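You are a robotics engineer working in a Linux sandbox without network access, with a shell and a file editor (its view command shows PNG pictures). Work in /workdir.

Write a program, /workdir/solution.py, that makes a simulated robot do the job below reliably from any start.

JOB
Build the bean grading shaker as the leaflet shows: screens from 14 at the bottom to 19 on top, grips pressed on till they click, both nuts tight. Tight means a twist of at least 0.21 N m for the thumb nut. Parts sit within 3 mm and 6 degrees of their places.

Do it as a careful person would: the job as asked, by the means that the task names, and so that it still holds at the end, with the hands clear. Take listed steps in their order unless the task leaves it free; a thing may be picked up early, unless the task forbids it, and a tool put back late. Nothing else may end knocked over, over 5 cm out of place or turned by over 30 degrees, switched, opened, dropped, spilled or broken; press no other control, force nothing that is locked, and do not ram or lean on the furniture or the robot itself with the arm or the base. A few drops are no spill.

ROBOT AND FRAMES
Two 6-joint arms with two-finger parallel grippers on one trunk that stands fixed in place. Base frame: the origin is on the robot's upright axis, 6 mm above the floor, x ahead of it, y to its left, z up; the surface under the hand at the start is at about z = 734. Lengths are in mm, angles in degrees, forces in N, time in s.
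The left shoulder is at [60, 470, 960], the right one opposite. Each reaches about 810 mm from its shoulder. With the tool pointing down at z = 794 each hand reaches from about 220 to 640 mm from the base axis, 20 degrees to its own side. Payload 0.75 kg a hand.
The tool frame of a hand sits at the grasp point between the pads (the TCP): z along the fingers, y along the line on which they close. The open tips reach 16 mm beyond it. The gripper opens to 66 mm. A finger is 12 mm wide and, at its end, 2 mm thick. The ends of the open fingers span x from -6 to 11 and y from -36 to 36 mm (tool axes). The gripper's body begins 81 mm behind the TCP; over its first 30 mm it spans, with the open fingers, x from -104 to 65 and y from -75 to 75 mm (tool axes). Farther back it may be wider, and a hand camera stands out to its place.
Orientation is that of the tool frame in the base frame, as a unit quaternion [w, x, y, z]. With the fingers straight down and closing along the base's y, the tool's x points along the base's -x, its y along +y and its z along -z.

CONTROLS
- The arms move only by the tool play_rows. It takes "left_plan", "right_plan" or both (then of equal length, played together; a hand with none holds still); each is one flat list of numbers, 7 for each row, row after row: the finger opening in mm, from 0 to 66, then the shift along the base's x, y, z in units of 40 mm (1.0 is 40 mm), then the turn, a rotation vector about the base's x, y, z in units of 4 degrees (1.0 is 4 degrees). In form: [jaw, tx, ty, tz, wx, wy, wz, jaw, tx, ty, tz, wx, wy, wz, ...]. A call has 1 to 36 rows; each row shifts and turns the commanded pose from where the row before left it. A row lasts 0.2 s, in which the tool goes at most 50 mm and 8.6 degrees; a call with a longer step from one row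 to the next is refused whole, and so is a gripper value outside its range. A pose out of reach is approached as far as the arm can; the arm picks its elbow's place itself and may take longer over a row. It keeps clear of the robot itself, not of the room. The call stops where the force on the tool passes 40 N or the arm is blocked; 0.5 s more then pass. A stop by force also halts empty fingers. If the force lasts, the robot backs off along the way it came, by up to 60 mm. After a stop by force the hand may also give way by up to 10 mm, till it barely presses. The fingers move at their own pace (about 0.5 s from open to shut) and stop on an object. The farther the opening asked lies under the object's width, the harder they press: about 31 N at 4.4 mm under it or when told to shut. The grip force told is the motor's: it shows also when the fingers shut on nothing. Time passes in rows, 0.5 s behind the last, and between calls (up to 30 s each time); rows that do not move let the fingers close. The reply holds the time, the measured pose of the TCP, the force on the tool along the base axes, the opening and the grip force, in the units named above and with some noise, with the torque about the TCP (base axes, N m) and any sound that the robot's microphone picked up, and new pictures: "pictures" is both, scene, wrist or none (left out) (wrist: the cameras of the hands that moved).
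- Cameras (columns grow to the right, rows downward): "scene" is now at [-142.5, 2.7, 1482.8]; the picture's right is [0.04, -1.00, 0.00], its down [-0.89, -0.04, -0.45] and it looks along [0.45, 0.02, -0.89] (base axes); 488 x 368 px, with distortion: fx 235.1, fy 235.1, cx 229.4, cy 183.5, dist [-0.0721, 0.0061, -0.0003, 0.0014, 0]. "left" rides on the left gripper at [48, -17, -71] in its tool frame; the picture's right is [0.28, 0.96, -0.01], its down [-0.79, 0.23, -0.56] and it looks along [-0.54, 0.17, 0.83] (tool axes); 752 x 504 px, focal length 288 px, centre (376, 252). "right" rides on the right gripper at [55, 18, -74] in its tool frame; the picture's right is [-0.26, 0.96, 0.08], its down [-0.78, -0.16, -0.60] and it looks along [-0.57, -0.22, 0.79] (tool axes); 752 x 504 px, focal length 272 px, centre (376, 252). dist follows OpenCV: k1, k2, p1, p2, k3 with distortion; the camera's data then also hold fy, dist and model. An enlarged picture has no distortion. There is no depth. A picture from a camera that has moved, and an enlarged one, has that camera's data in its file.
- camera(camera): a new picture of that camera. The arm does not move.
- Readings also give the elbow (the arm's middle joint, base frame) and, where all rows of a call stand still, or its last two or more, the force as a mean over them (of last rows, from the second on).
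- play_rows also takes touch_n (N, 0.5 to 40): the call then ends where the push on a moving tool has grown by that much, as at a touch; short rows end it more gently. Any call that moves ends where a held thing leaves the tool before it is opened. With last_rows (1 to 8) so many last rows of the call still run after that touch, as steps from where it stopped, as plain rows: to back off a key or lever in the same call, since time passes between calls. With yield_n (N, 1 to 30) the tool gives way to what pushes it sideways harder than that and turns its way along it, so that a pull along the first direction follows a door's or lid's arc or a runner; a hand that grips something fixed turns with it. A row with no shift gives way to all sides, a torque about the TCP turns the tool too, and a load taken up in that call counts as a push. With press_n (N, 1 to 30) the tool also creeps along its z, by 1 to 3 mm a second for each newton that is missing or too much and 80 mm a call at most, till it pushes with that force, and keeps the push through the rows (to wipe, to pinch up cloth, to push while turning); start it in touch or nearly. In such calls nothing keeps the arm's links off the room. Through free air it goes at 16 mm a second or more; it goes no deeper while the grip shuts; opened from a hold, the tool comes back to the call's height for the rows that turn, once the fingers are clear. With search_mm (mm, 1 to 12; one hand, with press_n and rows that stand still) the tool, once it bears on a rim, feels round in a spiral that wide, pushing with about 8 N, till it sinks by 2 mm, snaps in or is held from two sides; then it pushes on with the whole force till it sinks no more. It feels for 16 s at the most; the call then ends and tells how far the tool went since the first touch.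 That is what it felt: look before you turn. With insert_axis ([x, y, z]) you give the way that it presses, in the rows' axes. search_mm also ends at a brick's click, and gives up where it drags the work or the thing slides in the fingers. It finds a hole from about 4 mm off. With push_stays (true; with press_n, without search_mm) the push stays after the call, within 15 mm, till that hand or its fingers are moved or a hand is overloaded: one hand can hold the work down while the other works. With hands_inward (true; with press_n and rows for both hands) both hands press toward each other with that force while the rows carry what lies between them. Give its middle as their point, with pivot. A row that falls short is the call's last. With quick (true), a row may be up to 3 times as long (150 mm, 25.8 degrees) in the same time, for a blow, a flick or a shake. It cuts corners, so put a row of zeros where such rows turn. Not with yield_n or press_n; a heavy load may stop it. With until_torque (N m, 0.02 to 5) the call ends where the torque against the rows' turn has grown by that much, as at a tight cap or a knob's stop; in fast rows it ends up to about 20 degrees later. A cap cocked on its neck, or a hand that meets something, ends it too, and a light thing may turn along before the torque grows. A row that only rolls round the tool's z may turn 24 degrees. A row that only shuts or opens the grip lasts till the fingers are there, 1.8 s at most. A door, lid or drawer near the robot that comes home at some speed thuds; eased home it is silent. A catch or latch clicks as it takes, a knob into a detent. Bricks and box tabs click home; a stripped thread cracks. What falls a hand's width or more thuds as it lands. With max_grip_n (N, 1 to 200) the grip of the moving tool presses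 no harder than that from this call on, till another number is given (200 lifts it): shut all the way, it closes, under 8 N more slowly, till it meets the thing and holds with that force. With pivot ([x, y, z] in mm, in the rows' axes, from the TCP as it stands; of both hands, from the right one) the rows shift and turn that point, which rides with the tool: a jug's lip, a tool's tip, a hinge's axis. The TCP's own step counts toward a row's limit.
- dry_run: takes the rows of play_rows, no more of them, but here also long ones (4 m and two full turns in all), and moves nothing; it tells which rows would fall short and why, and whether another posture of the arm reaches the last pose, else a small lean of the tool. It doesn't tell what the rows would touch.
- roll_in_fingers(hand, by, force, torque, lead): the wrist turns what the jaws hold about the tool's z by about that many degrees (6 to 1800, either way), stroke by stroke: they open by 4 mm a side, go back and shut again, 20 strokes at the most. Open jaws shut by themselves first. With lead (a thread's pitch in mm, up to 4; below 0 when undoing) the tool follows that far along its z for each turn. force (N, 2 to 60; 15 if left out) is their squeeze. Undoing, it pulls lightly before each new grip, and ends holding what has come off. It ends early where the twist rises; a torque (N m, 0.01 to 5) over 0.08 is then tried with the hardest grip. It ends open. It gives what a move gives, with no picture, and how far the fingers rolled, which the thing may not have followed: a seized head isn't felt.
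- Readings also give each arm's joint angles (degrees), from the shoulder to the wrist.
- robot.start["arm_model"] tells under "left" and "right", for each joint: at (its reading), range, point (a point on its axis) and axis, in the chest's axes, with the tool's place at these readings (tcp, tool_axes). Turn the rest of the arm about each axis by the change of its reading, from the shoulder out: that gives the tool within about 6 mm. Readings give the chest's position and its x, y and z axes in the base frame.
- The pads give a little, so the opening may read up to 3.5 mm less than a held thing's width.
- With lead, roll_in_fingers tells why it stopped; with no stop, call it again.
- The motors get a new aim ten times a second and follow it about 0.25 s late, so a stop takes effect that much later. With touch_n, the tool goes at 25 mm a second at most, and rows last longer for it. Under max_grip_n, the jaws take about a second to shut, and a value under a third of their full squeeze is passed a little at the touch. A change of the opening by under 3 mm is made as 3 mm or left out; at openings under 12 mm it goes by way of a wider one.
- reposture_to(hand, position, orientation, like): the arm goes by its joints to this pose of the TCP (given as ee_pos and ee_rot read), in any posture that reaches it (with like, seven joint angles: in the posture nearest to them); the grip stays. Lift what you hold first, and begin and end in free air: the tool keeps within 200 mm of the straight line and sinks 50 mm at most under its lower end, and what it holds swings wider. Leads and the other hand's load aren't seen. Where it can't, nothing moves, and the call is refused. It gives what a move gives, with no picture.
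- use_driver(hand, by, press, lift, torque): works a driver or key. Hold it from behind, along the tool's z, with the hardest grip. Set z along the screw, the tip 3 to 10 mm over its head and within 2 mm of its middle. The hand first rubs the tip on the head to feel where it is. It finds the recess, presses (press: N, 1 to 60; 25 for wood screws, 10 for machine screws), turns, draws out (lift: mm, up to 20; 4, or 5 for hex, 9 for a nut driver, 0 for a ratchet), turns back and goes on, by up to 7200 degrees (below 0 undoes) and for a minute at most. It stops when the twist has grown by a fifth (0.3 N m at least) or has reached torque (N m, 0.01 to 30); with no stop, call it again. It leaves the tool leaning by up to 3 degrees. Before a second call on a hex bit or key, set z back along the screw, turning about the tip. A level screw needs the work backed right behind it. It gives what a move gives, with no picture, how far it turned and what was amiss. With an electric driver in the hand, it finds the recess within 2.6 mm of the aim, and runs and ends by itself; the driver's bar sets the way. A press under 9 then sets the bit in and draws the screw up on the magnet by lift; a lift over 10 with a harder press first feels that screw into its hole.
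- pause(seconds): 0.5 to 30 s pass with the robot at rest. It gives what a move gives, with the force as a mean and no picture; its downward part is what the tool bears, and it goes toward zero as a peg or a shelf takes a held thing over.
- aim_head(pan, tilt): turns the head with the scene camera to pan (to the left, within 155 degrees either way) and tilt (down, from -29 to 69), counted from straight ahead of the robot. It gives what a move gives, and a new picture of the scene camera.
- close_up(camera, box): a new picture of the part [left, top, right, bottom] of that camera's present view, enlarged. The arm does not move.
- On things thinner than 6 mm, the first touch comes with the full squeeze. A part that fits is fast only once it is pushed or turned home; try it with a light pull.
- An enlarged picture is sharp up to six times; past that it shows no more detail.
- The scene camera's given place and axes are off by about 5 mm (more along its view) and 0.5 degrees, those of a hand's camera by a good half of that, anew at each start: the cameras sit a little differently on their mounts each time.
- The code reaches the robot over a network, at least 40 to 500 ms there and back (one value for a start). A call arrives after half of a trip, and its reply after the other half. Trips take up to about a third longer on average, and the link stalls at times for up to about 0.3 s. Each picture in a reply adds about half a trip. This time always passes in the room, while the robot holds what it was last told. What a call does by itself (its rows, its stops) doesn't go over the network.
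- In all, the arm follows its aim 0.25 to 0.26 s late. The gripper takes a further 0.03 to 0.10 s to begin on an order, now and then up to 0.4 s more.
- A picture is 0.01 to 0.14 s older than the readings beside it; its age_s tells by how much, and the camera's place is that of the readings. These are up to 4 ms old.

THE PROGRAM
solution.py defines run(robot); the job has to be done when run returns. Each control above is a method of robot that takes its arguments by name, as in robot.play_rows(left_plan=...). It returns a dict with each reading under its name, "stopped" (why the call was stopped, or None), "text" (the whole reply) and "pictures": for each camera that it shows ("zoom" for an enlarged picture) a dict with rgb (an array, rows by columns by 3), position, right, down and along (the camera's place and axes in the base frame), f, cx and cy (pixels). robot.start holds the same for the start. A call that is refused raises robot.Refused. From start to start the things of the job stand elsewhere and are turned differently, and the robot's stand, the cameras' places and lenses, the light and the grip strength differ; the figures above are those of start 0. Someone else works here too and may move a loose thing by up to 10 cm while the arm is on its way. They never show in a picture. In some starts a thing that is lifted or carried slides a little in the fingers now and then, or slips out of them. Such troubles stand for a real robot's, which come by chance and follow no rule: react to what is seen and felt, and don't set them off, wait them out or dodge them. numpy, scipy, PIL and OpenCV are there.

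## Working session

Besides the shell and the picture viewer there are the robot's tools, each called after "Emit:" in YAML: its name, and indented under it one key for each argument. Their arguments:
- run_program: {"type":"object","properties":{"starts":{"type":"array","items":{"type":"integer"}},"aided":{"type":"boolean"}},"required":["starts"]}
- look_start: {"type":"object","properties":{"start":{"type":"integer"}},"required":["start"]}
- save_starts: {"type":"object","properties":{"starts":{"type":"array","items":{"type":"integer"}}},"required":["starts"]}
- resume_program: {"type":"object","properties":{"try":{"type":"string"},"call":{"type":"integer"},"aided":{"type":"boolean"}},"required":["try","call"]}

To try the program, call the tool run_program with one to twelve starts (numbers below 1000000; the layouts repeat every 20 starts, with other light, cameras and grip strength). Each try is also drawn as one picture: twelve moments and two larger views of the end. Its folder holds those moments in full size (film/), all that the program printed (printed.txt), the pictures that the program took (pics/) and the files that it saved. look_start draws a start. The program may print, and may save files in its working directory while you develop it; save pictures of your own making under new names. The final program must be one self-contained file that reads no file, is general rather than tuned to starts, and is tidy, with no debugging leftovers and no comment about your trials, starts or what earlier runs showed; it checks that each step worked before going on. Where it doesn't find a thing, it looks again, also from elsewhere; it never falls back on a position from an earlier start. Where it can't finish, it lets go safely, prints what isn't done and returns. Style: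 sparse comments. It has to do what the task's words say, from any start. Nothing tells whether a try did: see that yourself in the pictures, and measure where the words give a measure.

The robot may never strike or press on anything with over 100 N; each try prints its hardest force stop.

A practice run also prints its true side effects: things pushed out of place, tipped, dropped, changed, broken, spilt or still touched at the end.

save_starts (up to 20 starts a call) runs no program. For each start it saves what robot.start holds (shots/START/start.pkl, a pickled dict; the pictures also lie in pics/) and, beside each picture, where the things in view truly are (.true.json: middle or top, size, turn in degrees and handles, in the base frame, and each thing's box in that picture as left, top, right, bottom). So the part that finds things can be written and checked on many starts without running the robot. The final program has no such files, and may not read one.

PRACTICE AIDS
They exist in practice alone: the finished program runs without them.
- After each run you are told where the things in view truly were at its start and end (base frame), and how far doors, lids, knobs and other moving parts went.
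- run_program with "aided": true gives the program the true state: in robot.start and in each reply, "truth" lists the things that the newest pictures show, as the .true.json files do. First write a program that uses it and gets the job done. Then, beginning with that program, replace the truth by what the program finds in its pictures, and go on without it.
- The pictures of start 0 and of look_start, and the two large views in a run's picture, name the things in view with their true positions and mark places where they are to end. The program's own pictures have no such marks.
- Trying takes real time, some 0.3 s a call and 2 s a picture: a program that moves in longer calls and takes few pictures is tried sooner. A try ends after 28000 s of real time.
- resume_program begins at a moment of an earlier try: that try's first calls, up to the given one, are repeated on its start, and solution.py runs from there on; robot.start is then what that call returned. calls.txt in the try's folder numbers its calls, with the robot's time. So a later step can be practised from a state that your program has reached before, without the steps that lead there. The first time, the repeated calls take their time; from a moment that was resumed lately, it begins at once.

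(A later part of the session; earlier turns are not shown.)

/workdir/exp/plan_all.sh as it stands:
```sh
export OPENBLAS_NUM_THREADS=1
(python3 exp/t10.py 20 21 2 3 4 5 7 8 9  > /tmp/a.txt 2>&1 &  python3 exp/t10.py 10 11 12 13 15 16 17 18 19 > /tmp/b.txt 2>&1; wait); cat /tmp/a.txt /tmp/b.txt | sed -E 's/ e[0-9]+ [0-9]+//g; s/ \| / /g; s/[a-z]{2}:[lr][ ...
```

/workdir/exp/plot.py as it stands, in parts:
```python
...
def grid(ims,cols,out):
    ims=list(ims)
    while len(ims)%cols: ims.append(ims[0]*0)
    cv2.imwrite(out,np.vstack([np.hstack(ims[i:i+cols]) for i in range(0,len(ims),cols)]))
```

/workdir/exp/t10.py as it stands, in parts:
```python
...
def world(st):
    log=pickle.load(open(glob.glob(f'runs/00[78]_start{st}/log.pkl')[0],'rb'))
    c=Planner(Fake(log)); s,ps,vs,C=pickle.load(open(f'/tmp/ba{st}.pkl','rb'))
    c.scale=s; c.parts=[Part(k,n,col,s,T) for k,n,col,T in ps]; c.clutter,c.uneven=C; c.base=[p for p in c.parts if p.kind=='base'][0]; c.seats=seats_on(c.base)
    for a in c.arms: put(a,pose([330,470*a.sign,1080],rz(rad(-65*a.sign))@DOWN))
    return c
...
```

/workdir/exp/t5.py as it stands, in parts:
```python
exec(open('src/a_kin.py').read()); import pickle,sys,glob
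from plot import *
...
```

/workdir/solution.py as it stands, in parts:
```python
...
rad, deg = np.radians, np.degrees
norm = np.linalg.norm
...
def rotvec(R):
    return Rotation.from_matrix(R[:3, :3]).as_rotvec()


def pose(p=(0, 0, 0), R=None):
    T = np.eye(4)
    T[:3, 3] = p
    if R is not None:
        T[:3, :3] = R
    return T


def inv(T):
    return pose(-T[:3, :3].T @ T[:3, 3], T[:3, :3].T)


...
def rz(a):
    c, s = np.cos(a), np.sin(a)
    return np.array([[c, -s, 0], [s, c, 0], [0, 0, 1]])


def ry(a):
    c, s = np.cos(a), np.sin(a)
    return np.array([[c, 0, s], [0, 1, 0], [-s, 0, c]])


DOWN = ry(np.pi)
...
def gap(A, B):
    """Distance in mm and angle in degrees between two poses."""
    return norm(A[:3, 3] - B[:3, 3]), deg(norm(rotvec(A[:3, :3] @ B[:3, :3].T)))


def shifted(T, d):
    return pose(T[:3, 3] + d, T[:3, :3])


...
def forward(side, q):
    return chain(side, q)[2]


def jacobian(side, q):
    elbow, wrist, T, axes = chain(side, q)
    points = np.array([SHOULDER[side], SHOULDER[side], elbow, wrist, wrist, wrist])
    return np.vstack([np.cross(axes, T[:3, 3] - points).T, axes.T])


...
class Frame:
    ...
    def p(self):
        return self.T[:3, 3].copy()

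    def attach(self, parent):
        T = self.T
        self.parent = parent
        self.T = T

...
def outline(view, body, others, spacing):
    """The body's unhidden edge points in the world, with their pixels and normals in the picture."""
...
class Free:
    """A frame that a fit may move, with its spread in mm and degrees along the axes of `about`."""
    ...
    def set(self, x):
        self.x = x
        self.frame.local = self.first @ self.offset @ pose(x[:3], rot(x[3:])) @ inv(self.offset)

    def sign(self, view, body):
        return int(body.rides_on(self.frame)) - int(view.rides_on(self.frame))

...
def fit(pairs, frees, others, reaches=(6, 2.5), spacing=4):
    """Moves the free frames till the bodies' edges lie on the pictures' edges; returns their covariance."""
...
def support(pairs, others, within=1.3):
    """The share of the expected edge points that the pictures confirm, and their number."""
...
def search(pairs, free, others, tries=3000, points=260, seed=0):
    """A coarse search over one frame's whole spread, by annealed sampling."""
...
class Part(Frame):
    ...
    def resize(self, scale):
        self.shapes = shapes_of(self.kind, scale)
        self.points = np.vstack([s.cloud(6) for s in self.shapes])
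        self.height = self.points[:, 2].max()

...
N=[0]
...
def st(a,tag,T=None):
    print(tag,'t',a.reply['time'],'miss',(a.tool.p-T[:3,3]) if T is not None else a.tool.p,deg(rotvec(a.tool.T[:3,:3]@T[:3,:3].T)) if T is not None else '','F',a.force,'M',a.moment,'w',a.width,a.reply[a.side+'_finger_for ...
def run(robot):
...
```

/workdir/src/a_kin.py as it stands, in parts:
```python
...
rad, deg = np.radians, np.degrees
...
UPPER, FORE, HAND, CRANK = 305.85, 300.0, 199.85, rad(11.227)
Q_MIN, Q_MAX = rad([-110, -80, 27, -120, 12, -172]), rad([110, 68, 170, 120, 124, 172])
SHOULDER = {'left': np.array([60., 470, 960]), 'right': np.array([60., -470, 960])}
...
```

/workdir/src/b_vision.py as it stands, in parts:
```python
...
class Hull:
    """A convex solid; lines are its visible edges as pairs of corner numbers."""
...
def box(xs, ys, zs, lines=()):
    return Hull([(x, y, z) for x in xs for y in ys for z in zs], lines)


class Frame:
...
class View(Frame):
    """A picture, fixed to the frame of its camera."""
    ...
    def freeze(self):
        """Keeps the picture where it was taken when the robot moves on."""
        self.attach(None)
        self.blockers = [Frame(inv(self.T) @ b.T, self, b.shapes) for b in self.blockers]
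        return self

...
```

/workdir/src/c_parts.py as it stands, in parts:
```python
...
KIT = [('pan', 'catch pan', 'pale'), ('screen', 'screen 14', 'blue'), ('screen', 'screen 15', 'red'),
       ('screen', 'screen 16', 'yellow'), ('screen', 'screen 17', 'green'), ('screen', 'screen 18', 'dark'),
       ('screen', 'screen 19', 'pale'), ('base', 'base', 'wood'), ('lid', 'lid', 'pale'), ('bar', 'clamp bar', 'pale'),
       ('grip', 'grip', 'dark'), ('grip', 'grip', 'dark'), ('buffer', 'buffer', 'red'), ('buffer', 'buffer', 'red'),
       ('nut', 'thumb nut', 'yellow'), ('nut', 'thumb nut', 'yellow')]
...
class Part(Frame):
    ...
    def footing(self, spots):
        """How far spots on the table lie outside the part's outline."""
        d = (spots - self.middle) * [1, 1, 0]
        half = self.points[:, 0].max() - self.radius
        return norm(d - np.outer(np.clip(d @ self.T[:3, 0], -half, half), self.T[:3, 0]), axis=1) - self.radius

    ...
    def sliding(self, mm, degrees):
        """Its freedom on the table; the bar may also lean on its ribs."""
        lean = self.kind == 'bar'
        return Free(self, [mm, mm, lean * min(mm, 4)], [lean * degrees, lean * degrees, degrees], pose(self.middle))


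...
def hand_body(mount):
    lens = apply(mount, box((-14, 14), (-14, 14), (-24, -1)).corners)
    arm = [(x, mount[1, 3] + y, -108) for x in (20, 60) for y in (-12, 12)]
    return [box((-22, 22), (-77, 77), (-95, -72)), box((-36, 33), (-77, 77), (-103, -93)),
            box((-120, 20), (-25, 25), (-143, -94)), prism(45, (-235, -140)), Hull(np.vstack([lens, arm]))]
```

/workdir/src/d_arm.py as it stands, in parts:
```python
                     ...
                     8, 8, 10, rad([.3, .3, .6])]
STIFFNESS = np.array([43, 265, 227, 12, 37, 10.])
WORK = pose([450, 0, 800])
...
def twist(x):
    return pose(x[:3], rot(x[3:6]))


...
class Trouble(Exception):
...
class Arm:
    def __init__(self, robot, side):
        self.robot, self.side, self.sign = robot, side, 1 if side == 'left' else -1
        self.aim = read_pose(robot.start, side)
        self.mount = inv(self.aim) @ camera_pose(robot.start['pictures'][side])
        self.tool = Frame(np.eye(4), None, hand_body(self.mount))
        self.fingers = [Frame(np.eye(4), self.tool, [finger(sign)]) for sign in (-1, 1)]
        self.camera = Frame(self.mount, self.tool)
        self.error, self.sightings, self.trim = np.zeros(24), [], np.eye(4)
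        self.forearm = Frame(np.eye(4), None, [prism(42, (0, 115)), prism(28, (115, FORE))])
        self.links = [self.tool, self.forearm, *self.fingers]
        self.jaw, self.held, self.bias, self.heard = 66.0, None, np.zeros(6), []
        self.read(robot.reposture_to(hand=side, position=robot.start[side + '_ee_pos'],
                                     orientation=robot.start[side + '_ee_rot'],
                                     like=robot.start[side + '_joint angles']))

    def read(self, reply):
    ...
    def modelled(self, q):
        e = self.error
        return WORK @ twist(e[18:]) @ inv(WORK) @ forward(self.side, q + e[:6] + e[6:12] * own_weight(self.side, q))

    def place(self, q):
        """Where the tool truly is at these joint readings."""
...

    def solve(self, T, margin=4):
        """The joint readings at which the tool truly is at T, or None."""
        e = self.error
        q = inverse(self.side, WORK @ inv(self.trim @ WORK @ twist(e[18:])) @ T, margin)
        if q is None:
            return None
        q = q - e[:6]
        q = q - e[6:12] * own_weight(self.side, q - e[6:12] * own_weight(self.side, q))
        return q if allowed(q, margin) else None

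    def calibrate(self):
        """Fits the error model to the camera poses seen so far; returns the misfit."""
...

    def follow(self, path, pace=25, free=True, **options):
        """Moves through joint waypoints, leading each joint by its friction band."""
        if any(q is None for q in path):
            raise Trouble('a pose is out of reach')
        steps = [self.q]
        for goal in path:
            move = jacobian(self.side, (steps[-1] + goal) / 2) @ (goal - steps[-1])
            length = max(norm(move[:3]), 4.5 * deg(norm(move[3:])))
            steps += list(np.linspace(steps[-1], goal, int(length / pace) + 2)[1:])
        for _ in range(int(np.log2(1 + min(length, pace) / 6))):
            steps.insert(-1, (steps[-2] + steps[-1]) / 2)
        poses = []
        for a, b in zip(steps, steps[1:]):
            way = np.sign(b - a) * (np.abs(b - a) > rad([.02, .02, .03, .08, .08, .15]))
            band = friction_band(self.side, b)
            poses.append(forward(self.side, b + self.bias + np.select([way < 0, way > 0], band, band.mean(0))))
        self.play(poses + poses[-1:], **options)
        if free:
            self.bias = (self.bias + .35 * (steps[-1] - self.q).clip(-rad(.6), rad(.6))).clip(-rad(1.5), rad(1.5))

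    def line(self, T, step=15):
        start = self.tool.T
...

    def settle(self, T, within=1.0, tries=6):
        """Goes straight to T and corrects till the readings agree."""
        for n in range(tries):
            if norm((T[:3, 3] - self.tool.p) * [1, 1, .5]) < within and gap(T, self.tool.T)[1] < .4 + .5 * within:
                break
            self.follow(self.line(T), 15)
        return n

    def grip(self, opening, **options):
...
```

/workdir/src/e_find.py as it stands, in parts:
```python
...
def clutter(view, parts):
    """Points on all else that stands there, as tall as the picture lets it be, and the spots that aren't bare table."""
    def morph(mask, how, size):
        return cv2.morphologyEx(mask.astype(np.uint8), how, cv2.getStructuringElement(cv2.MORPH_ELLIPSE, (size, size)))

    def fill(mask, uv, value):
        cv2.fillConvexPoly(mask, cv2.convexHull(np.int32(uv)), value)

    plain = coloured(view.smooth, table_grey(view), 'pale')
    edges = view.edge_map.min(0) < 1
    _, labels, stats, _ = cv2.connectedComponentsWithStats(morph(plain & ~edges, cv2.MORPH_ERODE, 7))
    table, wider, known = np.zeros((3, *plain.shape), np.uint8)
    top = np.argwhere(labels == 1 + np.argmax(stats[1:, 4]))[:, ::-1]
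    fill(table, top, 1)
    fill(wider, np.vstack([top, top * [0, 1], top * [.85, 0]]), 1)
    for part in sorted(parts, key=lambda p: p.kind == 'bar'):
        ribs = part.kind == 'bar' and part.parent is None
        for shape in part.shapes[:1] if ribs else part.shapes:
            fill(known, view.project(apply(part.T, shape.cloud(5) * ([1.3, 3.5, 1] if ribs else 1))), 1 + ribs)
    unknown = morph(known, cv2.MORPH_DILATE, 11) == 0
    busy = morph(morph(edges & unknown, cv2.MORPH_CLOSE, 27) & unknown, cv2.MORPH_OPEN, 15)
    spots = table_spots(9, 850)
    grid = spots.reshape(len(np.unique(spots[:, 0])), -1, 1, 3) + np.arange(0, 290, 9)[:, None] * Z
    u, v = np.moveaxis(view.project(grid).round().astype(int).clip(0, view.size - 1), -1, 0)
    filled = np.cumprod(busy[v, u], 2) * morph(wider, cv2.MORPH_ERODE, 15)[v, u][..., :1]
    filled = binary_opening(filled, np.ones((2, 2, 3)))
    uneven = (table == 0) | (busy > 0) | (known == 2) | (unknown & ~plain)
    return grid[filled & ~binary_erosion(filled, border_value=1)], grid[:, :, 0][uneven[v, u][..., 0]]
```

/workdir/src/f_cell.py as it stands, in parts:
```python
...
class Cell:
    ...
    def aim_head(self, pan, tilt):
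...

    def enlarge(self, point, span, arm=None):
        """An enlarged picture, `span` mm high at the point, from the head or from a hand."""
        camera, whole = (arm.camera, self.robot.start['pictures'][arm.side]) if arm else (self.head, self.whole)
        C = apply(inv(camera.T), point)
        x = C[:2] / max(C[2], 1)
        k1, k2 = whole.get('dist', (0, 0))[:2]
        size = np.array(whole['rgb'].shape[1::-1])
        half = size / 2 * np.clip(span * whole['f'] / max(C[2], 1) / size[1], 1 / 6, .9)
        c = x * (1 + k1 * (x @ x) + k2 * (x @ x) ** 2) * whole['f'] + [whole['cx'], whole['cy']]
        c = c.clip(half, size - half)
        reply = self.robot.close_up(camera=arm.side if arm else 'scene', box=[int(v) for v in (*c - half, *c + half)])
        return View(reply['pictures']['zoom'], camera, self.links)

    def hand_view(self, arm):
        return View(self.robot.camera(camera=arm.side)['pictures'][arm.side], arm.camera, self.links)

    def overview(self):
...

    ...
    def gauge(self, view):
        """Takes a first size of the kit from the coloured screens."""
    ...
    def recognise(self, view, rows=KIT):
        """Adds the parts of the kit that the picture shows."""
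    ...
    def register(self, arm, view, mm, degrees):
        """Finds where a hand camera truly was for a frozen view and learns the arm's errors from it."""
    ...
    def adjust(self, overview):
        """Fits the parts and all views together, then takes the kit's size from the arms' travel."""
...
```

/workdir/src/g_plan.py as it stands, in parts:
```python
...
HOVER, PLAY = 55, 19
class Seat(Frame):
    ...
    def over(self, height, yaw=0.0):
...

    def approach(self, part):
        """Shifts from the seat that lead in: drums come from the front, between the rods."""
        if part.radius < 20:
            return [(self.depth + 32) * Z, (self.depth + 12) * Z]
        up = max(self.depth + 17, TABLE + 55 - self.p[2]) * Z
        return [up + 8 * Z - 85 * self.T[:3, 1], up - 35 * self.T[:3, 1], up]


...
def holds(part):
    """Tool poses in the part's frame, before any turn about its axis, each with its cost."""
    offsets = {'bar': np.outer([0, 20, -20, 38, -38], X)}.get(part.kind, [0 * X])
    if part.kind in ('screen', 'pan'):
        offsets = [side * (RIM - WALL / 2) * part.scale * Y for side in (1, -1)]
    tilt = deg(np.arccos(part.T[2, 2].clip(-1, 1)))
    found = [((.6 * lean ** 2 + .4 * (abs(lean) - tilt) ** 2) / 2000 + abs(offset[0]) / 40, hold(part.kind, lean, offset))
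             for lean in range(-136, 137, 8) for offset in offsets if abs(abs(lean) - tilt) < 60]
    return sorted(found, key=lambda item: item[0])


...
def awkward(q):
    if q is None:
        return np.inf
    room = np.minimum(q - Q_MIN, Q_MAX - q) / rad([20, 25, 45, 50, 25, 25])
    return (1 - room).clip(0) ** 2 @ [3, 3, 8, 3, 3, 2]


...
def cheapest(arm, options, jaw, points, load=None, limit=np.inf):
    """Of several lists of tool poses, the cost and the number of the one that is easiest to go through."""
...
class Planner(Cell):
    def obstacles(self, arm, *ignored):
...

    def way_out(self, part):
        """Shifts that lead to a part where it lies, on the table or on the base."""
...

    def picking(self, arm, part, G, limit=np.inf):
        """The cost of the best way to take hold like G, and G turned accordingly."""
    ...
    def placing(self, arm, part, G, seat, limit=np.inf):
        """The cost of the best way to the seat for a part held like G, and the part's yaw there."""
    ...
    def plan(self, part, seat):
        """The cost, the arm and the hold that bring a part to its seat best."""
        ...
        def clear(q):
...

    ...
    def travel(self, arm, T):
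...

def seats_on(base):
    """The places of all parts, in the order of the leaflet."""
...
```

```bash
cd /workdir && python3 - <<'EOF'
s=open('src/a_kin.py').read()
s=s.replace("rad([-110, -80, 27, -120, 12, -172]), rad([110, 68, 170, 120, 124, 172])","rad([-110, -80, 24, -130, 12, -175]), rad([110, 72, 170, 130, 126, 175])")
open('src/a_kin.py','w').write(s)
s=open('src/d_arm.py').read()
s=s.replace("twist(e[18:])) @ T, margin)","twist(e[18:])) @ T, margin - 5)")
open('src/d_arm.py','w').write(s)
s=open('src/c_parts.py').read()
s=s.replace("""    return [box((-22, 22)""","""    motor = [(x, y, z) for x, z in ((20, -94), (20, -143), (-104, -94), (-120, -111), (-120, -143)) for y in (-25, 25)]
    return [box((-22, 22)""").replace("box((-120, 20), (-25, 25), (-143, -94))","Hull(motor)")
open('src/c_parts.py','w').write(s)
s=open('src/g_plan.py').read()
s=s.replace("for lean in range(-136, 137, 8) for offset in offsets if abs(abs(lean) - tilt) < 60]","for lean in [*range(-136, 137, 8), -44, 44, 52, 60] for offset in offsets if abs(abs(lean) - tilt) < 66]")
s=s.replace("rad([20, 25, 45, 50, 25, 25])","rad([20, 18, 48, 55, 25, 25])")
open('src/g_plan.py','w').write(s)
s=open('src/e_find.py').read()
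s=s.replace("""    filled = binary_opening(filled, np.ones((2, 2, 3)))
""","""    apart = np.min([part.footing(spots) for part in parts], 0).reshape(*grid.shape[:2], 1)
    filled = binary_opening(filled * (apart > 30), np.ones((2, 2, 3)))
""")
open('src/e_find.py','w').write(s)
s=open('exp/t10.py').read()
s=s.replace("c.clutter,c.uneven=C;","c.clutter,c.uneven=clutter(View(vs[0][0],Frame(vs[0][1])),c.parts);")
open('exp/t10.py','w').write(s)
EOF
sh exp/plan_all.sh
```

```text
20 [6 l>362,208] . [inf r>497,-470] . . sc:l+40 5.9 . sc:r-32 4.5 . sc:l+48 4.7 . . ba:r-40 4.8 . . . . 14s 4s 6386
21 . [inf r>393,-399] . . . . . . . . . . . . . . 9s 3s 3380
2 . [inf r>375,-311] . . . sc:r+44 1.3X . . . . . . . . . . 9s 6s 5878
3 [9 l>439,427] . . . . . . . . . . . . . . . 9s 3s 5772
4 . . . sc:l+48 5.9 . sc:r+56 4.2 . sc:l+52 6.3 . . . . . . . 13s 5s 6559
5 . . . . . . . . . . . . . . . 7s 3s 2215
7 . . . . . . . . . . . . . . . 6s 4s 4784
8 . gri:NONE . . . . . . . . . . . . . 8s 2s 1490
9 . [inf r>441,-407] . . sc:l+48 4.2 . sc:l+56 4.7 . sc:l+52 4.2 . . . . . . . 8s 3s 4386
10 . gri:NONE . . . . . . . . [7 r>410,-194] . . . . . 11s 3s 5087
11 . [inf r>536,-493] . . [8 l>438,72] . . scr:NONE . [7 l>354,58] . . . . bu:l+48 6.8 . . . 23s 3s 5755
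12 gri:NONE gr:r+60 4.7 . [6 l>354,142] . . [6 l>368,128] . sc:r+40 4.5 [7 l>396,142] . . . ba:l+52 5.3 buf:NONE . . . 22s 2s 3722
13 . . . . . . . . . . . . . . . 6s 3s 3316
15 . gri:NONE . . . . sc:l-48 5.4 e81 X . . . ba:l-44 5.2 . . . . 13s 6s 6030
16 . . . . . . . . . . [7 l>396,226] . . . . . 9s 3s 6230
17 [inf l>330,227] . . . [5 l>326,128] . . sc:l+52 5.2 . [5 l>326,100] . . . . . . . . 21s 4s 5857
18 [inf l>395,302] . [5 r>368,-171] . . . . sc:l+48 4.4 . . . . ba:l+52 4.6 . . . . 10s 3s 4070
19 [inf l>462,331] . [inf r>403,-217] . . . . sc:l+48 4.6 . . . . ba:l+52 6.2 . . . . 12s 3s 5638
```

```bash
cd /workdir && python3 - <<'EOF'
s=open('src/d_arm.py').read()
s=s.replace("""    def follow(self, path, pace=25, free=True, **options):
        \"\"\"Moves through joint waypoints, leading each joint by its friction band.\"\"\"""","""    def follow(self, path, pace=25, free=True, push=0, **options):
        \"\"\"Moves through joint waypoints, leading each joint by its friction band and by a downward push in N.\"\"\"""")
s=s.replace("""            poses.append(forward(self.side, b + self.bias + np.select([way < 0, way > 0], band, band.mean(0))))
""","""            lead = np.select([way < 0, way > 0], band, band.mean(0)) - push * jacobian(self.side, b)[2] / STIFFNESS
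            poses.append(forward(self.side, b + self.bias + lead))
""")
s=s.replace("STIFFNESS = np.array([43, 265, 227, 12, 37, 10.])","STIFFNESS = 1000 * np.array([43, 265, 227, 12, 37, 10.])")
s=s.replace("        for n in range(tries):\n            if norm((T[:3, 3]","        for _ in range(tries):\n            if norm((T[:3, 3]").replace("            self.follow(self.line(T), 15)\n        return n\n","            self.follow(self.line(T), 15)\n")
open('src/d_arm.py','w').write(s)
s=open('src/f_cell.py').read()
s+='''
    def measure(self, arm, part, mm, degrees, spans=(), learn=True):
        """Finds the tool, the base and a part in fresh pictures; returns how well they confirm the part."""
        hand = self.hand_view(arm)
        views = [hand] + [self.enlarge(part.middle, span, camera) for span, camera in zip(spans, (None, arm))]
        fixed = [(hand, p) for p in self.parts if p is not part]
        own = [(view, part) for view in views]
        tool = Free(arm.tool, 2, .5, arm.camera.T)
        if support(fixed, self.parts, 3)[0] < .65:
            tool = Free(arm.tool, 4, 1.5, arm.camera.T)
            search(fixed, tool, self.parts)
        fit(fixed, [tool], self.parts, (6, 3), 6)
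        frees, best = [tool, Free(part, mm, degrees, pose(part.middle)), self.base.sliding(1.5, .7)], (-1,)
        first = [f.x for f in frees]
        for seed in range(3):
            for f, x in zip(frees, first):
                f.set(x)
            if seed:
                search(own, frees[1], self.parts, seed=seed)
            covariance = fit(list(product(views, self.parts)), frees, self.parts, (5 if seed else 11, 4, 2.5))
            share, count = support(own, self.parts, 1.8)
            best = max(best, (share * (count > 20), [f.x for f in frees], covariance), key=lambda item: item[0])
            if best[0] > .75:
                break
        for f, x in zip(frees, best[1]):
            f.set(x)
        seen = arm.tool.T
        if learn and support(fixed, self.parts)[0] > .6:
            arm.sightings.append((arm.q, Frame(arm.camera.T), best[2][:6, :6]))
            camera, load = arm.camera.T, part.T
            arm.calibrate()
            seen = arm.tool.T = camera @ inv(arm.camera.local)
            part.T = load
        arm.trim = seen @ inv(arm.modelled(arm.q))
        return best[0]
'''
open('src/f_cell.py','w').write(s)
EOF
cat > src/h_job.py <<'EOF'


# ---------------------------------------------------------------- the job

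LOOKOUTS = [((340, 230, 1085), 50, 25, -45), ((400, 330, 890), 40, 5, 70), ((520, 300, 900), 70, 30, 40),
            ((300, 250, 880), 60, -5, -30), ((380, 260, 860), 45, 42, 0), ((420, 250, 1060), 40, 35, 130)]


class Job(Planner):
    def park(self, arm):
        T = pose([330, 470 * arm.sign, 1080], rz(rad(-65 * arm.sign)) @ DOWN)
        if not self.parts:
            arm.follow([arm.q - rad([0, 13, 0, 0, 0, 0]), arm.solve(T) - rad([0, 4, 0, 0, 0, 0]), arm.solve(T)])
        elif gap(T, arm.tool.T)[0] > 45:
            self.travel(arm, T)

    def survey(self):
        for arm in self.arms:
            self.park(arm)
        self.aim_head(0, 50)
        view = self.overview()
        self.gauge(view)
        self.recognise(view, KIT + KIT)
        if self.base is None:
            raise Trouble('the base was not found')
        self.clutter, self.uneven = clutter(view, self.parts)
        for arm in self.arms:
            self.register(arm, self.hand_view(arm).freeze(), 9, 3)
            for (x, y, z), yaw, lean, roll in LOOKOUTS:
                R = rz(rad(-yaw * arm.sign)) @ ry(-rad(lean)) @ rz(rad(-roll * arm.sign)) @ DOWN
                T = pose([x, self.base.p[1] + y * arm.sign, z], R)
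                if cheapest(arm, [[T]], 66, self.obstacles(arm))[0] < 3:
                    self.travel(arm, T)
                    self.register(arm, self.hand_view(arm).freeze(), *((5, 1.5) if arm.sightings else (9, 3)))
            self.park(arm)
        self.adjust(view)
        self.clutter, self.uneven = clutter(view, self.parts)
        self.seats = seats_on(self.base)

    def pick(self, arm, part, G):
        for other in self.arms:
            if other is not arm:
                self.park(other)
        way = self.way_out(part)
        arm.jaw = part.width + PLAY
        self.travel(arm, shifted(part.T @ G, way[0]))
        lean = 4 * (part.kind == 'bar')
        if self.measure(arm, part, [4, 4, lean], [lean, lean, 8]) < .55:
            raise Trouble(f'the {part.name} is not where it was')
        T = part.T @ G
        arm.settle(shifted(T, 25 * Z), 2)
        arm.settle(T, 1.2, 3)
        arm.grip(0)
        if abs(arm.width - part.width + 1) > 4:
            raise Trouble(f'the {part.name} is not between the fingers')
        part.attach(arm.tool)
        arm.held = part
        for shift in reversed(way):
            arm.follow(arm.line(shifted(T, shift)), 15)
        self.check_hold(arm)

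    def check_hold(self, arm, spans=(), learn=True):
        if self.measure(arm, arm.held, 3, [5, 5, 3], spans, learn) < .5:
            raise Trouble(f'the {arm.held.name} is not in the hand')

    def let_go(self, arm, way):
        part, arm.held = arm.held, None
        part.attach(None)
        arm.grip(part.width + 14)
        T = arm.tool.T
        for shift in reversed(way):
            arm.follow(arm.line(shifted(T, shift)), 15)

    def lay_down(self, arm, part, T):
        G, rest = inv(part.local), part.T
        part.T = T
        H = self.picking(arm, part, G)[1]
        part.T = rest
        self.travel(arm, shifted(T @ H, HOVER * Z))
        self.check_hold(arm)
        T = T @ H @ inv(G)
        arm.settle(shifted(T, 8 * Z) @ inv(part.local), 2)
        arm.follow(arm.line(shifted(T, -1.5 * Z) @ inv(part.local)), 6, False)
        self.let_go(arm, [HOVER * Z])
        part.T = T
        if self.measure(arm, part, [6, 6, 0], [0, 0, 12]) < .55:
            raise Trouble(f'the {part.name} is not where it was laid')

    def lower(self, arm, T, start, end):
        """Goes down from `start` to `end` mm over T; returns whether the tool kept up."""
        for height in [*np.arange(start, end, -9), end]:
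            arm.follow(arm.line(shifted(T, height * Z)), 5, False)
            if arm.tool.p[2] - T[2, 3] > height + 3.5:
                return False
        return True

    def insert(self, arm, part, seat):
        cost, yaw = self.placing(arm, part, inv(part.local), seat)
        if yaw is None:
            raise Trouble(f'the {part.name} cannot be brought to its place as it is held')

        def goal(shift):
            return shifted(seat.over(0, yaw), shift) @ inv(part.local)

        way = seat.approach(part)
        spans = (2 * part.radius + 110,) + (70,) * (part.kind in ('nut', 'buffer'))
        self.travel(arm, goal(way[0]))
        self.check_hold(arm)
        arm.follow([q for shift in way[-1:] for q in arm.line(goal(shift))], 15)
        for _ in range(5):
            arm.settle(goal((seat.depth + 6) * Z), 1.5)
            self.check_hold(arm, spans)
            arm.settle(goal((seat.depth + 2) * Z), .5, 8)
            self.lower(arm, goal(0), seat.depth - 5, -3)
            self.check_hold(arm, spans, False)
            if seat.height(part) < (seat.depth - 5 if part.kind == 'grip' else 2):
                return
        raise Trouble(f'the {part.name} does not go on')

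    def press(self, arm, part, seat):
        T = shifted(arm.tool.T, -seat.height(part) * Z)
        for push in range(0, 31, 6):
            arm.follow(arm.line(T), 5, False, push)

    def mount(self, seat):
        loose = [p for p in self.parts if p.name == seat.name and p.parent is None]
        part = min(loose, key=lambda p: p.p[1] * np.sign(seat.local[0, 3]))
        cost, arm, G = self.plan(part, seat)
        relay = self.relay(part, seat, min(cost, 30) - 2.5) if cost > 5 else None
        if relay:
            self.pick(relay[0], part, relay[1])
            self.lay_down(relay[0], part, relay[2])
            cost, arm, G = self.plan(part, seat)
        if arm is None:
            raise Trouble(f'the {part.name} cannot be reached')
        self.pick(arm, part, G)
        self.insert(arm, part, seat)
        if part.kind == 'grip':
            self.press(arm, part, seat)
        self.let_go(arm, [d + 12 * Z for d in seat.approach(part)])
        self.measure(arm, part, 3, [4, 4, 2], (2 * part.radius + 110,))
        part.attach(self.base)
        seat.part = part
EOF
cat > exp/dev.py <<'EOF'


import pickle,time,traceback,copy,os
np.set_printoptions(precision=2,suppress=True,linewidth=190)
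def draw(view,bodies,others,k=2,spacing=4):
    im=cv2.resize(view.rgb[...,::-1],None,fx=k,fy=k,interpolation=cv2.INTER_CUBIC)
    for b in bodies:
        P,uv,n=outline(view,b,others,spacing)
        for u in uv: cv2.circle(im,tuple(int(v) for v in ((u+.5)*k-.5)*16),12,(255,0,255),-1,cv2.LINE_AA,4)
    return im
def extra(r):
    return [l for l in r['text'].split('\n') if not l.startswith(('left_','right_','chest','head pan','time','left joints','right joints'))]
def f1(v,n=1): return '['+' '.join(f'{x:.{n}f}' for x in np.ravel(v))+']'
EOF
cat > exp/trace.py <<'EOF'

class Spy:
    def __init__(s,r,n=0): s.r=r; s.n=n; s.start=r.start; s.Refused=r.Refused; s.t=0; s.pics=0
    def __getattr__(s,k):
        if k.startswith('__'): raise AttributeError(k)
        def f(**kw):
            out=getattr(s.r,k)(**kw); s.n+=1; s.t=out.get('time',s.t); s.pics+=len(out.get('pictures',()))
            e=[l for l in extra(out) if not l.startswith(('Picture','picture','done','Done','ok'))] if k not in('camera','close_up') else []
            if e and (out['stopped'] or e!=getattr(s,'__last',None)): print(f'   #{s.n} {k}',e,out['stopped'],[k for k in out if 'sound' in k or 'hear' in k])
            s.__dict__['__last']=e or s.__dict__.get('__last')
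            return out
        return f
    def __reduce__(s): return (type(None),())
J=[None]; T00=time.time(); VIEWS=[]
def wrap_(cls,name,after=None,before=None):
    old=getattr(cls,name)
    def new(self,*a,**k):
        if before: before(self,*a,**k)
        out=old(self,*a,**k)
        if after: after(self,out,*a,**k)
        return out
    setattr(cls,name,new)
def stamp(): return f'#{J[0].robot.n} t{J[0].robot.t:.0f} w{time.time()-T00:.0f}'
def rel(A,B):
    return f1(B[:3,3]-A[:3,3])+f1(deg(rotvec(B[:3,:3]@A[:3,:3].T)))
wrap_(Cell,'hand_view',lambda c,v,*a,**k:VIEWS.append(v)); wrap_(Cell,'enlarge',lambda c,v,*a,**k:VIEWS.append(v))
PRE={}
def m0(c,arm,part,*a,**k): VIEWS.clear(); PRE.update(tool=arm.tool.T,part=part.local,base=c.base.T,world=[(p.kind,p.name,p.colour,p.T) for p in c.parts])
def m1(c,out,arm,part,*a,**k):
    P0=PRE['part'] if part.parent is None else part.parent.T@PRE['part']
    seats=[s for s in c.seats if s.name==part.name and norm((s.p-part.p)[:2])<30]
    print(stamp(),f'  see {out:.2f} tool',rel(PRE['tool'],arm.tool.T),'part',rel(P0,part.T),'base',f1((c.base.p-PRE['base'][:3,3])[:2]),*(['SEAT',f1(part.p-seats[0].p),f1(deg(part.T[:2,2]))] if seats else []),flush=True)
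    ims=[cv2.resize(draw(v,c.parts,c.parts,1,6),(int(v.size[0]*504/v.size[1]),504)) for v in VIEWS]
    cv2.imwrite(f'o{c.robot.n:04d}.jpg',np.hstack(ims),[1,92])
    pickle.dump(dict(scale=c.scale,pre=PRE,parts=[(p.kind,p.name,p.colour,p.T) for p in c.parts],i=c.parts.index(part),links=[(l.T,l.shapes) for l in c.links],side=arm.side,q=arm.q,
        views=[(cv2.imencode('.png',v.rgb)[1],v.f,v.centre,v.T) for v in VIEWS]) if 0 else dict(scale=c.scale,pre=PRE,parts=[(p.kind,p.name,p.colour,p.T) for p in c.parts],i=c.parts.index(part),links=[(l.T,[s.corners for s in l.shapes]) for l in c.links],side=arm.side,q=arm.q,
        views=[(cv2.imencode('.png',v.rgb)[1],v.f,v.centre,v.T) for v in VIEWS]),open(f'o{c.robot.n:04d}.pkl','wb'))
wrap_(Cell,'measure',m1,m0)
def f_after(a,out,path,pace=25,free=True,push=0,**k):
    if not free: print(stamp(),'  push',push,'miss',rel(a.place(path[-1]),a.tool.T),'F',f1(a.force,0),'M',f1(a.moment,2),f't6 {a.moment@a.tool.T[:3,2]:.2f}','w',a.width,flush=True)
wrap_(Arm,'follow',f_after)
def s0(a,*x,**k): PRE['n']=a.robot.n
def s1(a,out,T,within=1,*x,**k):
    if within<1.3: print(stamp(),'  settle',a.robot.n-PRE['n'],rel(T,a.tool.T),'q',f1(deg(a.q),0),'F',f1(a.force,0))
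wrap_(Arm,'settle',s1,s0)
wrap_(Arm,'grip',lambda a,o,w,**k: w==0 and print(stamp(),'  shut',a.width,a.reply[a.side+'_finger_force']))
wrap_(Job,'pick',None,lambda c,a,p,G,*x:print(stamp(),'PICK',p.name,f1(p.p),a.side,f'lean {deg(np.arccos(-G[2,2]))*np.sign(-G[2,0]):.0f}',flush=True))
def save(c,seat):
    print(stamp(),'==== STEP',c.seats.index(seat),seat.name,'pics',c.robot.pics,'base',f1(c.base.p),flush=True)
    pickle.dump(dict(n=c.robot.n,scale=c.scale,parts=[(p.kind,p.name,p.colour,p.T,p.parent is not None) for p in c.parts],seats=[c.parts.index(s.part) if s.part else -1 for s in c.seats],head=c.head.T,whole=dict(c.whole),clutter=(c.clutter,c.uneven),
        arms=[dict(aim=a.aim,error=a.error,jaw=a.jaw,bias=a.bias,mount=a.mount,reply={k:v for k,v in a.reply.items() if k!='pictures'},sightings=[(q,v.T,C) for q,v,C in a.sightings]) for a in c.arms],start=dict(c.robot.start)),open(f'step{c.seats.index(seat)}.pkl','wb'))
wrap_(Job,'mount',None,save)
def restore(robot,path):
    d=pickle.load(open(path,'rb'))
    class Fake:
        start=d['start']
        def reposture_to(s,**k): return s.start
    c=Job(Fake()); c.robot=Spy(robot,d['n']); c.robot.start=d['start']; c.scale=d['scale']; c.head=Frame(d['head']); c.whole=d['whole']; c.clutter,c.uneven=d['clutter']
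    c.parts=[Part(k,n,col,c.scale,T) for k,n,col,T,_ in d['parts']]; c.base=[p for p in c.parts if p.kind=='base'][0]; c.seats=seats_on(c.base)
    for s,i in zip(c.seats,d['seats']):
        if i>=0: s.part=c.parts[i]; s.part.attach(c.base)
    for a,e in zip(c.arms,d['arms']):
        a.robot=c.robot; a.aim,a.error,a.jaw,a.bias=e['aim'],e['error'],e['jaw'],e['bias']; a.sightings=[(q,Frame(T),C) for q,T,C in e['sightings']]; a.calibrate(); a.read(e['reply'])
    J[0]=c
    return c
def fresh(robot):
    c=J[0]=Job(Spy(robot)); c.survey()
    print(stamp(),'survey',len(c.parts),f'scale {c.scale:.4f}',[len(a.sightings) for a in c.arms])
    for a in c.arms: print(f1(deg(a.error[:12])),f1(a.error[12:15]),f1(a.error[18:21]))
    return c
EOF
python3 - <<'EOF'
s=open('/workdir/src/g_plan.py').read()
s=s.replace('''    def approach(self, part):''','''    def height(self, part):
        """How far the highest point of the part's foot is over the seat."""
        T = inv(self.T) @ part.T
        return T[2, 3] + np.hypot(T[2, 0] * part.points[:, 0].max(), T[2, 1] * part.radius) * .8

    def approach(self, part):''')
open('/workdir/src/g_plan.py','w').write(s)
EOF
cat > exp/e8.py <<'EOF'
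def run(robot):
    c=fresh(robot)
    for seat in c.seats[:4]:
        try: c.mount(seat)
        except Trouble as e:
            print('TROUBLE',e)
            for a in c.arms:
                if a.held: c.let_go(a,[50*Z])
EOF
cat > mk.sh <<'EOF'
cat src/*.py exp/dev.py exp/trace.py exp/$1.py > solution.py && python3 -m py_compile solution.py
EOF
sh mk.sh e8
```

```text
(no output)
```

Emit:
run_program:
  starts: [21]
  aided: true

```text
start 21: the program ran to its end; ended at 415 s after 240 calls; force stops 0; side effects: none; picture: runs/016_start21/film.png
truly, at the start (base frame, mm): catch pan middle [358.0, -210.0, 747.0], turned -59.0 degrees; blue grading screen middle [548.0, 178.0, 747.0], turned -112.0 degrees; red grading screen middle [521.0, -380.0, 747.0], turned -34.0 degrees; yellow grading screen middle [598.0, 74.0, 747.0], turned -91.0 degrees; green grading screen middle [577.0, -87.0, 747.0], turned 79.0 degrees; black grading screen middle [427.0, 285.0, 747.0], turned -80.0 degrees; white grading screen middle [506.0, -251.0, 747.0], turned -117.0 degrees; shaker lid middle [310.0, 224.0, 745.0], turned -103.0 degrees; clamp bar middle [324.0, -58.0, 745.0], turned 98.0 degrees; rubber buffer middle [561.0, 361.0, 738.0], turned -115.0 degrees; rubber buffer middle [642.0, -202.0, 738.0], turned -4.0 degrees; thumb nut middle [468.0, 153.0, 738.0], turned -22.0 degrees; shaker grip middle [306.0, 340.0, 745.0], turned 112.0 degrees; thumb nut middle [648.0, -322.0, 738.0], turned 26.0 degrees; shaker grip middle [318.0, -370.0, 745.0], turned 30.0 degrees; wooden ribs middle [323.0, -40.0, 734.0], turned -80.0 degrees
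truly, at the end (base frame, mm): catch pan middle [427.0, -20.0, 765.0], turned -36.0 degrees; blue grading screen middle [548.0, 178.0, 747.0], turned -112.0 degrees; red grading screen middle [521.0, -380.0, 747.0], turned -34.0 degrees; yellow grading screen middle [598.0, 74.0, 747.0], turned -91.0 degrees; green grading screen middle [577.0, -87.0, 747.0], turned 79.0 degrees; black grading screen middle [427.0, 285.0, 747.0], turned -80.0 degrees; white grading screen middle [506.0, -251.0, 747.0], turned -117.0 degrees; shaker lid middle [310.0, 224.0, 745.0], turned -103.0 degrees; clamp bar middle [324.0, -58.0, 745.0], turned 98.0 degrees; rubber buffer middle [561.0, 361.0, 738.0], turned -115.0 degrees; thumb nut middle [468.0, 153.0, 738.0], turned -22.0 degrees; shaker grip middle [416.0, 75.0, 771.0], turned 67.0 degrees; thumb nut middle [648.0, -322.0, 738.0], turned 26.0 degrees; shaker grip middle [438.0, -117.0, 771.0], turned -109.0 degrees; shaker base middle [427.0, -21.0, 865.0], turned -83.0 degrees; wooden ribs middle [323.0, -40.0, 734.0], turned -80.0 degrees
15 w294   see 0.97 tool [0.2 -0.1 0.0][0.0 -0.0 -0.1] part [1.2 0.6 -1.1][0.8 -1.6 0.0] base [-0.1 0.0] SEAT [0.6 0.8 13.4] [-1.1 0.2]
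#175 t328 w307   settle 8 [0.1 0.3 0.3][-0.9 0.4 1.3] q [64 50 72 -46 67 -74] F [-3 -6 -1]
#176 t330 w308   push 0 miss [1.0 -0.7 2.1][-0.8 0.3 1.0] F [-4 -8 5] M [-0.19 0.06 -0.23] t6 0.05 w 2.4
#177 t332 w311   push 0 miss [1.2 0.3 3.7][-0.7 0.3 1.1] F [-6 -13 6] M [-0.03 0.09 -0.14] t6 0.07 w 2.4
#179 t332 w313   see 0.97 tool [-0.0 0.1 0.2][-0.1 0.0 0.1] part [-0.7 0.1 2.0][0.4 1.0 -0.0] base [0.1 0.0] SEAT [-0.7 0.3 2.3] [1.3 0.4]
#186 t340 w323   see 0.96 tool [0.0 -0.1 -0.0][0.1 0.0 -0.1] part [1.9 -0.2 -3.0][-0.2 -2.4 0.0] base [-0.1 -0.1] SEAT [1.4 0.7 12.2] [-2.1 0.8]
#194 t354 w335   settle 8 [-0.4 -0.2 -0.3][-1.0 0.6 1.4] q [64 50 71 -44 68 -76] F [1 2 -3]
#195 t355 w337   push 0 miss [1.0 1.3 3.0][-0.6 0.3 1.4] F [-8 -17 4] M [0.28 0.09 0.12] t6 0.04 w 2.4
#196 t356 w338   push 0 miss [1.2 -0.5 4.1][-0.6 0.4 1.3] F [-1 -1 4] M [-0.20 -0.11 -0.13] t6 0.02 w 2.4
#198 t356 w341   see 0.97 tool [0.0 0.2 -0.3][-0.1 -0.1 -0.1] part [-1.5 -0.4 2.7][-0.6 1.9 -0.0] base [0.0 0.0] SEAT [-1.3 -0.7 3.0] [2.2 1.3]
#206 t367 w354   see 1.00 tool [0.2 -0.1 -0.2][0.1 -0.1 0.1] part [0.3 -0.7 -0.7][-2.1 -1.1 0.0] base [-0.2 0.0] SEAT [-1.1 -2.3 12.1] [-0.5 3.1]
#214 t380 w366   settle 8 [0.2 -0.2 -0.4][-1.0 0.3 1.4] q [64 49 74 -46 64 -73] F [-3 -8 -3]
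#215 t382 w368   push 0 miss [0.7 0.4 3.1][-0.7 0.3 1.1] F [-6 -12 4] M [-0.27 0.05 -0.19] t6 -0.02 w 2.4
#216 t383 w369   push 0 miss [0.8 -0.5 5.3][-0.9 0.2 1.3] F [-5 -11 6] M [-0.20 0.13 -0.18] t6 -0.00 w 2.4
#218 t383 w371   see 0.97 tool [-0.4 0.1 0.1][-0.0 0.0 -0.1] part [-0.4 0.2 0.2][0.9 1.0 -0.0] base [-0.1 0.1] SEAT [-0.8 -0.3 1.9] [1.2 -0.1]
#226 t393 w383   see 0.99 tool [0.1 -0.3 -0.1][0.0 0.1 0.0] part [0.1 -0.4 0.2][-1.6 -1.1 -0.0] base [-0.2 0.0] SEAT [-0.2 0.1 16.1] [-0.8 2.0]
#234 t406 w395   settle 8 [-0.1 -0.4 -0.3][-1.0 0.4 1.1] q [64 49 74 -45 64 -72] F [-0 -1 -3]
#235 t408 w396   push 0 miss [0.6 -0.7 1.9][-1.1 0.2 1.2] F [-3 -5 4] M [-0.24 0.06 -0.25] t6 0.05 w 2.4
#236 t409 w399   push 0 miss [1.0 -0.0 5.9][-0.7 -0.0 1.0] F [-7 -12 7] M [-0.18 0.14 -0.13] t6 -0.03 w 2.4
#238 t409 w403   see 0.99 tool [0.1 0.4 0.4][-0.0 -0.0 0.1] part [0.4 0.6 -0.7][2.0 -0.2 -0.0] base [-0.4 0.3] SEAT [1.3 0.8 2.1] [-0.2 -1.3]
TROUBLE the catch pan does not go on
#240 t415 w409 ==== STEP 3 screen 14 pics 60 base [433.1 -17.5 738.1]
TROUBLE the screen 14 cannot be reached
```

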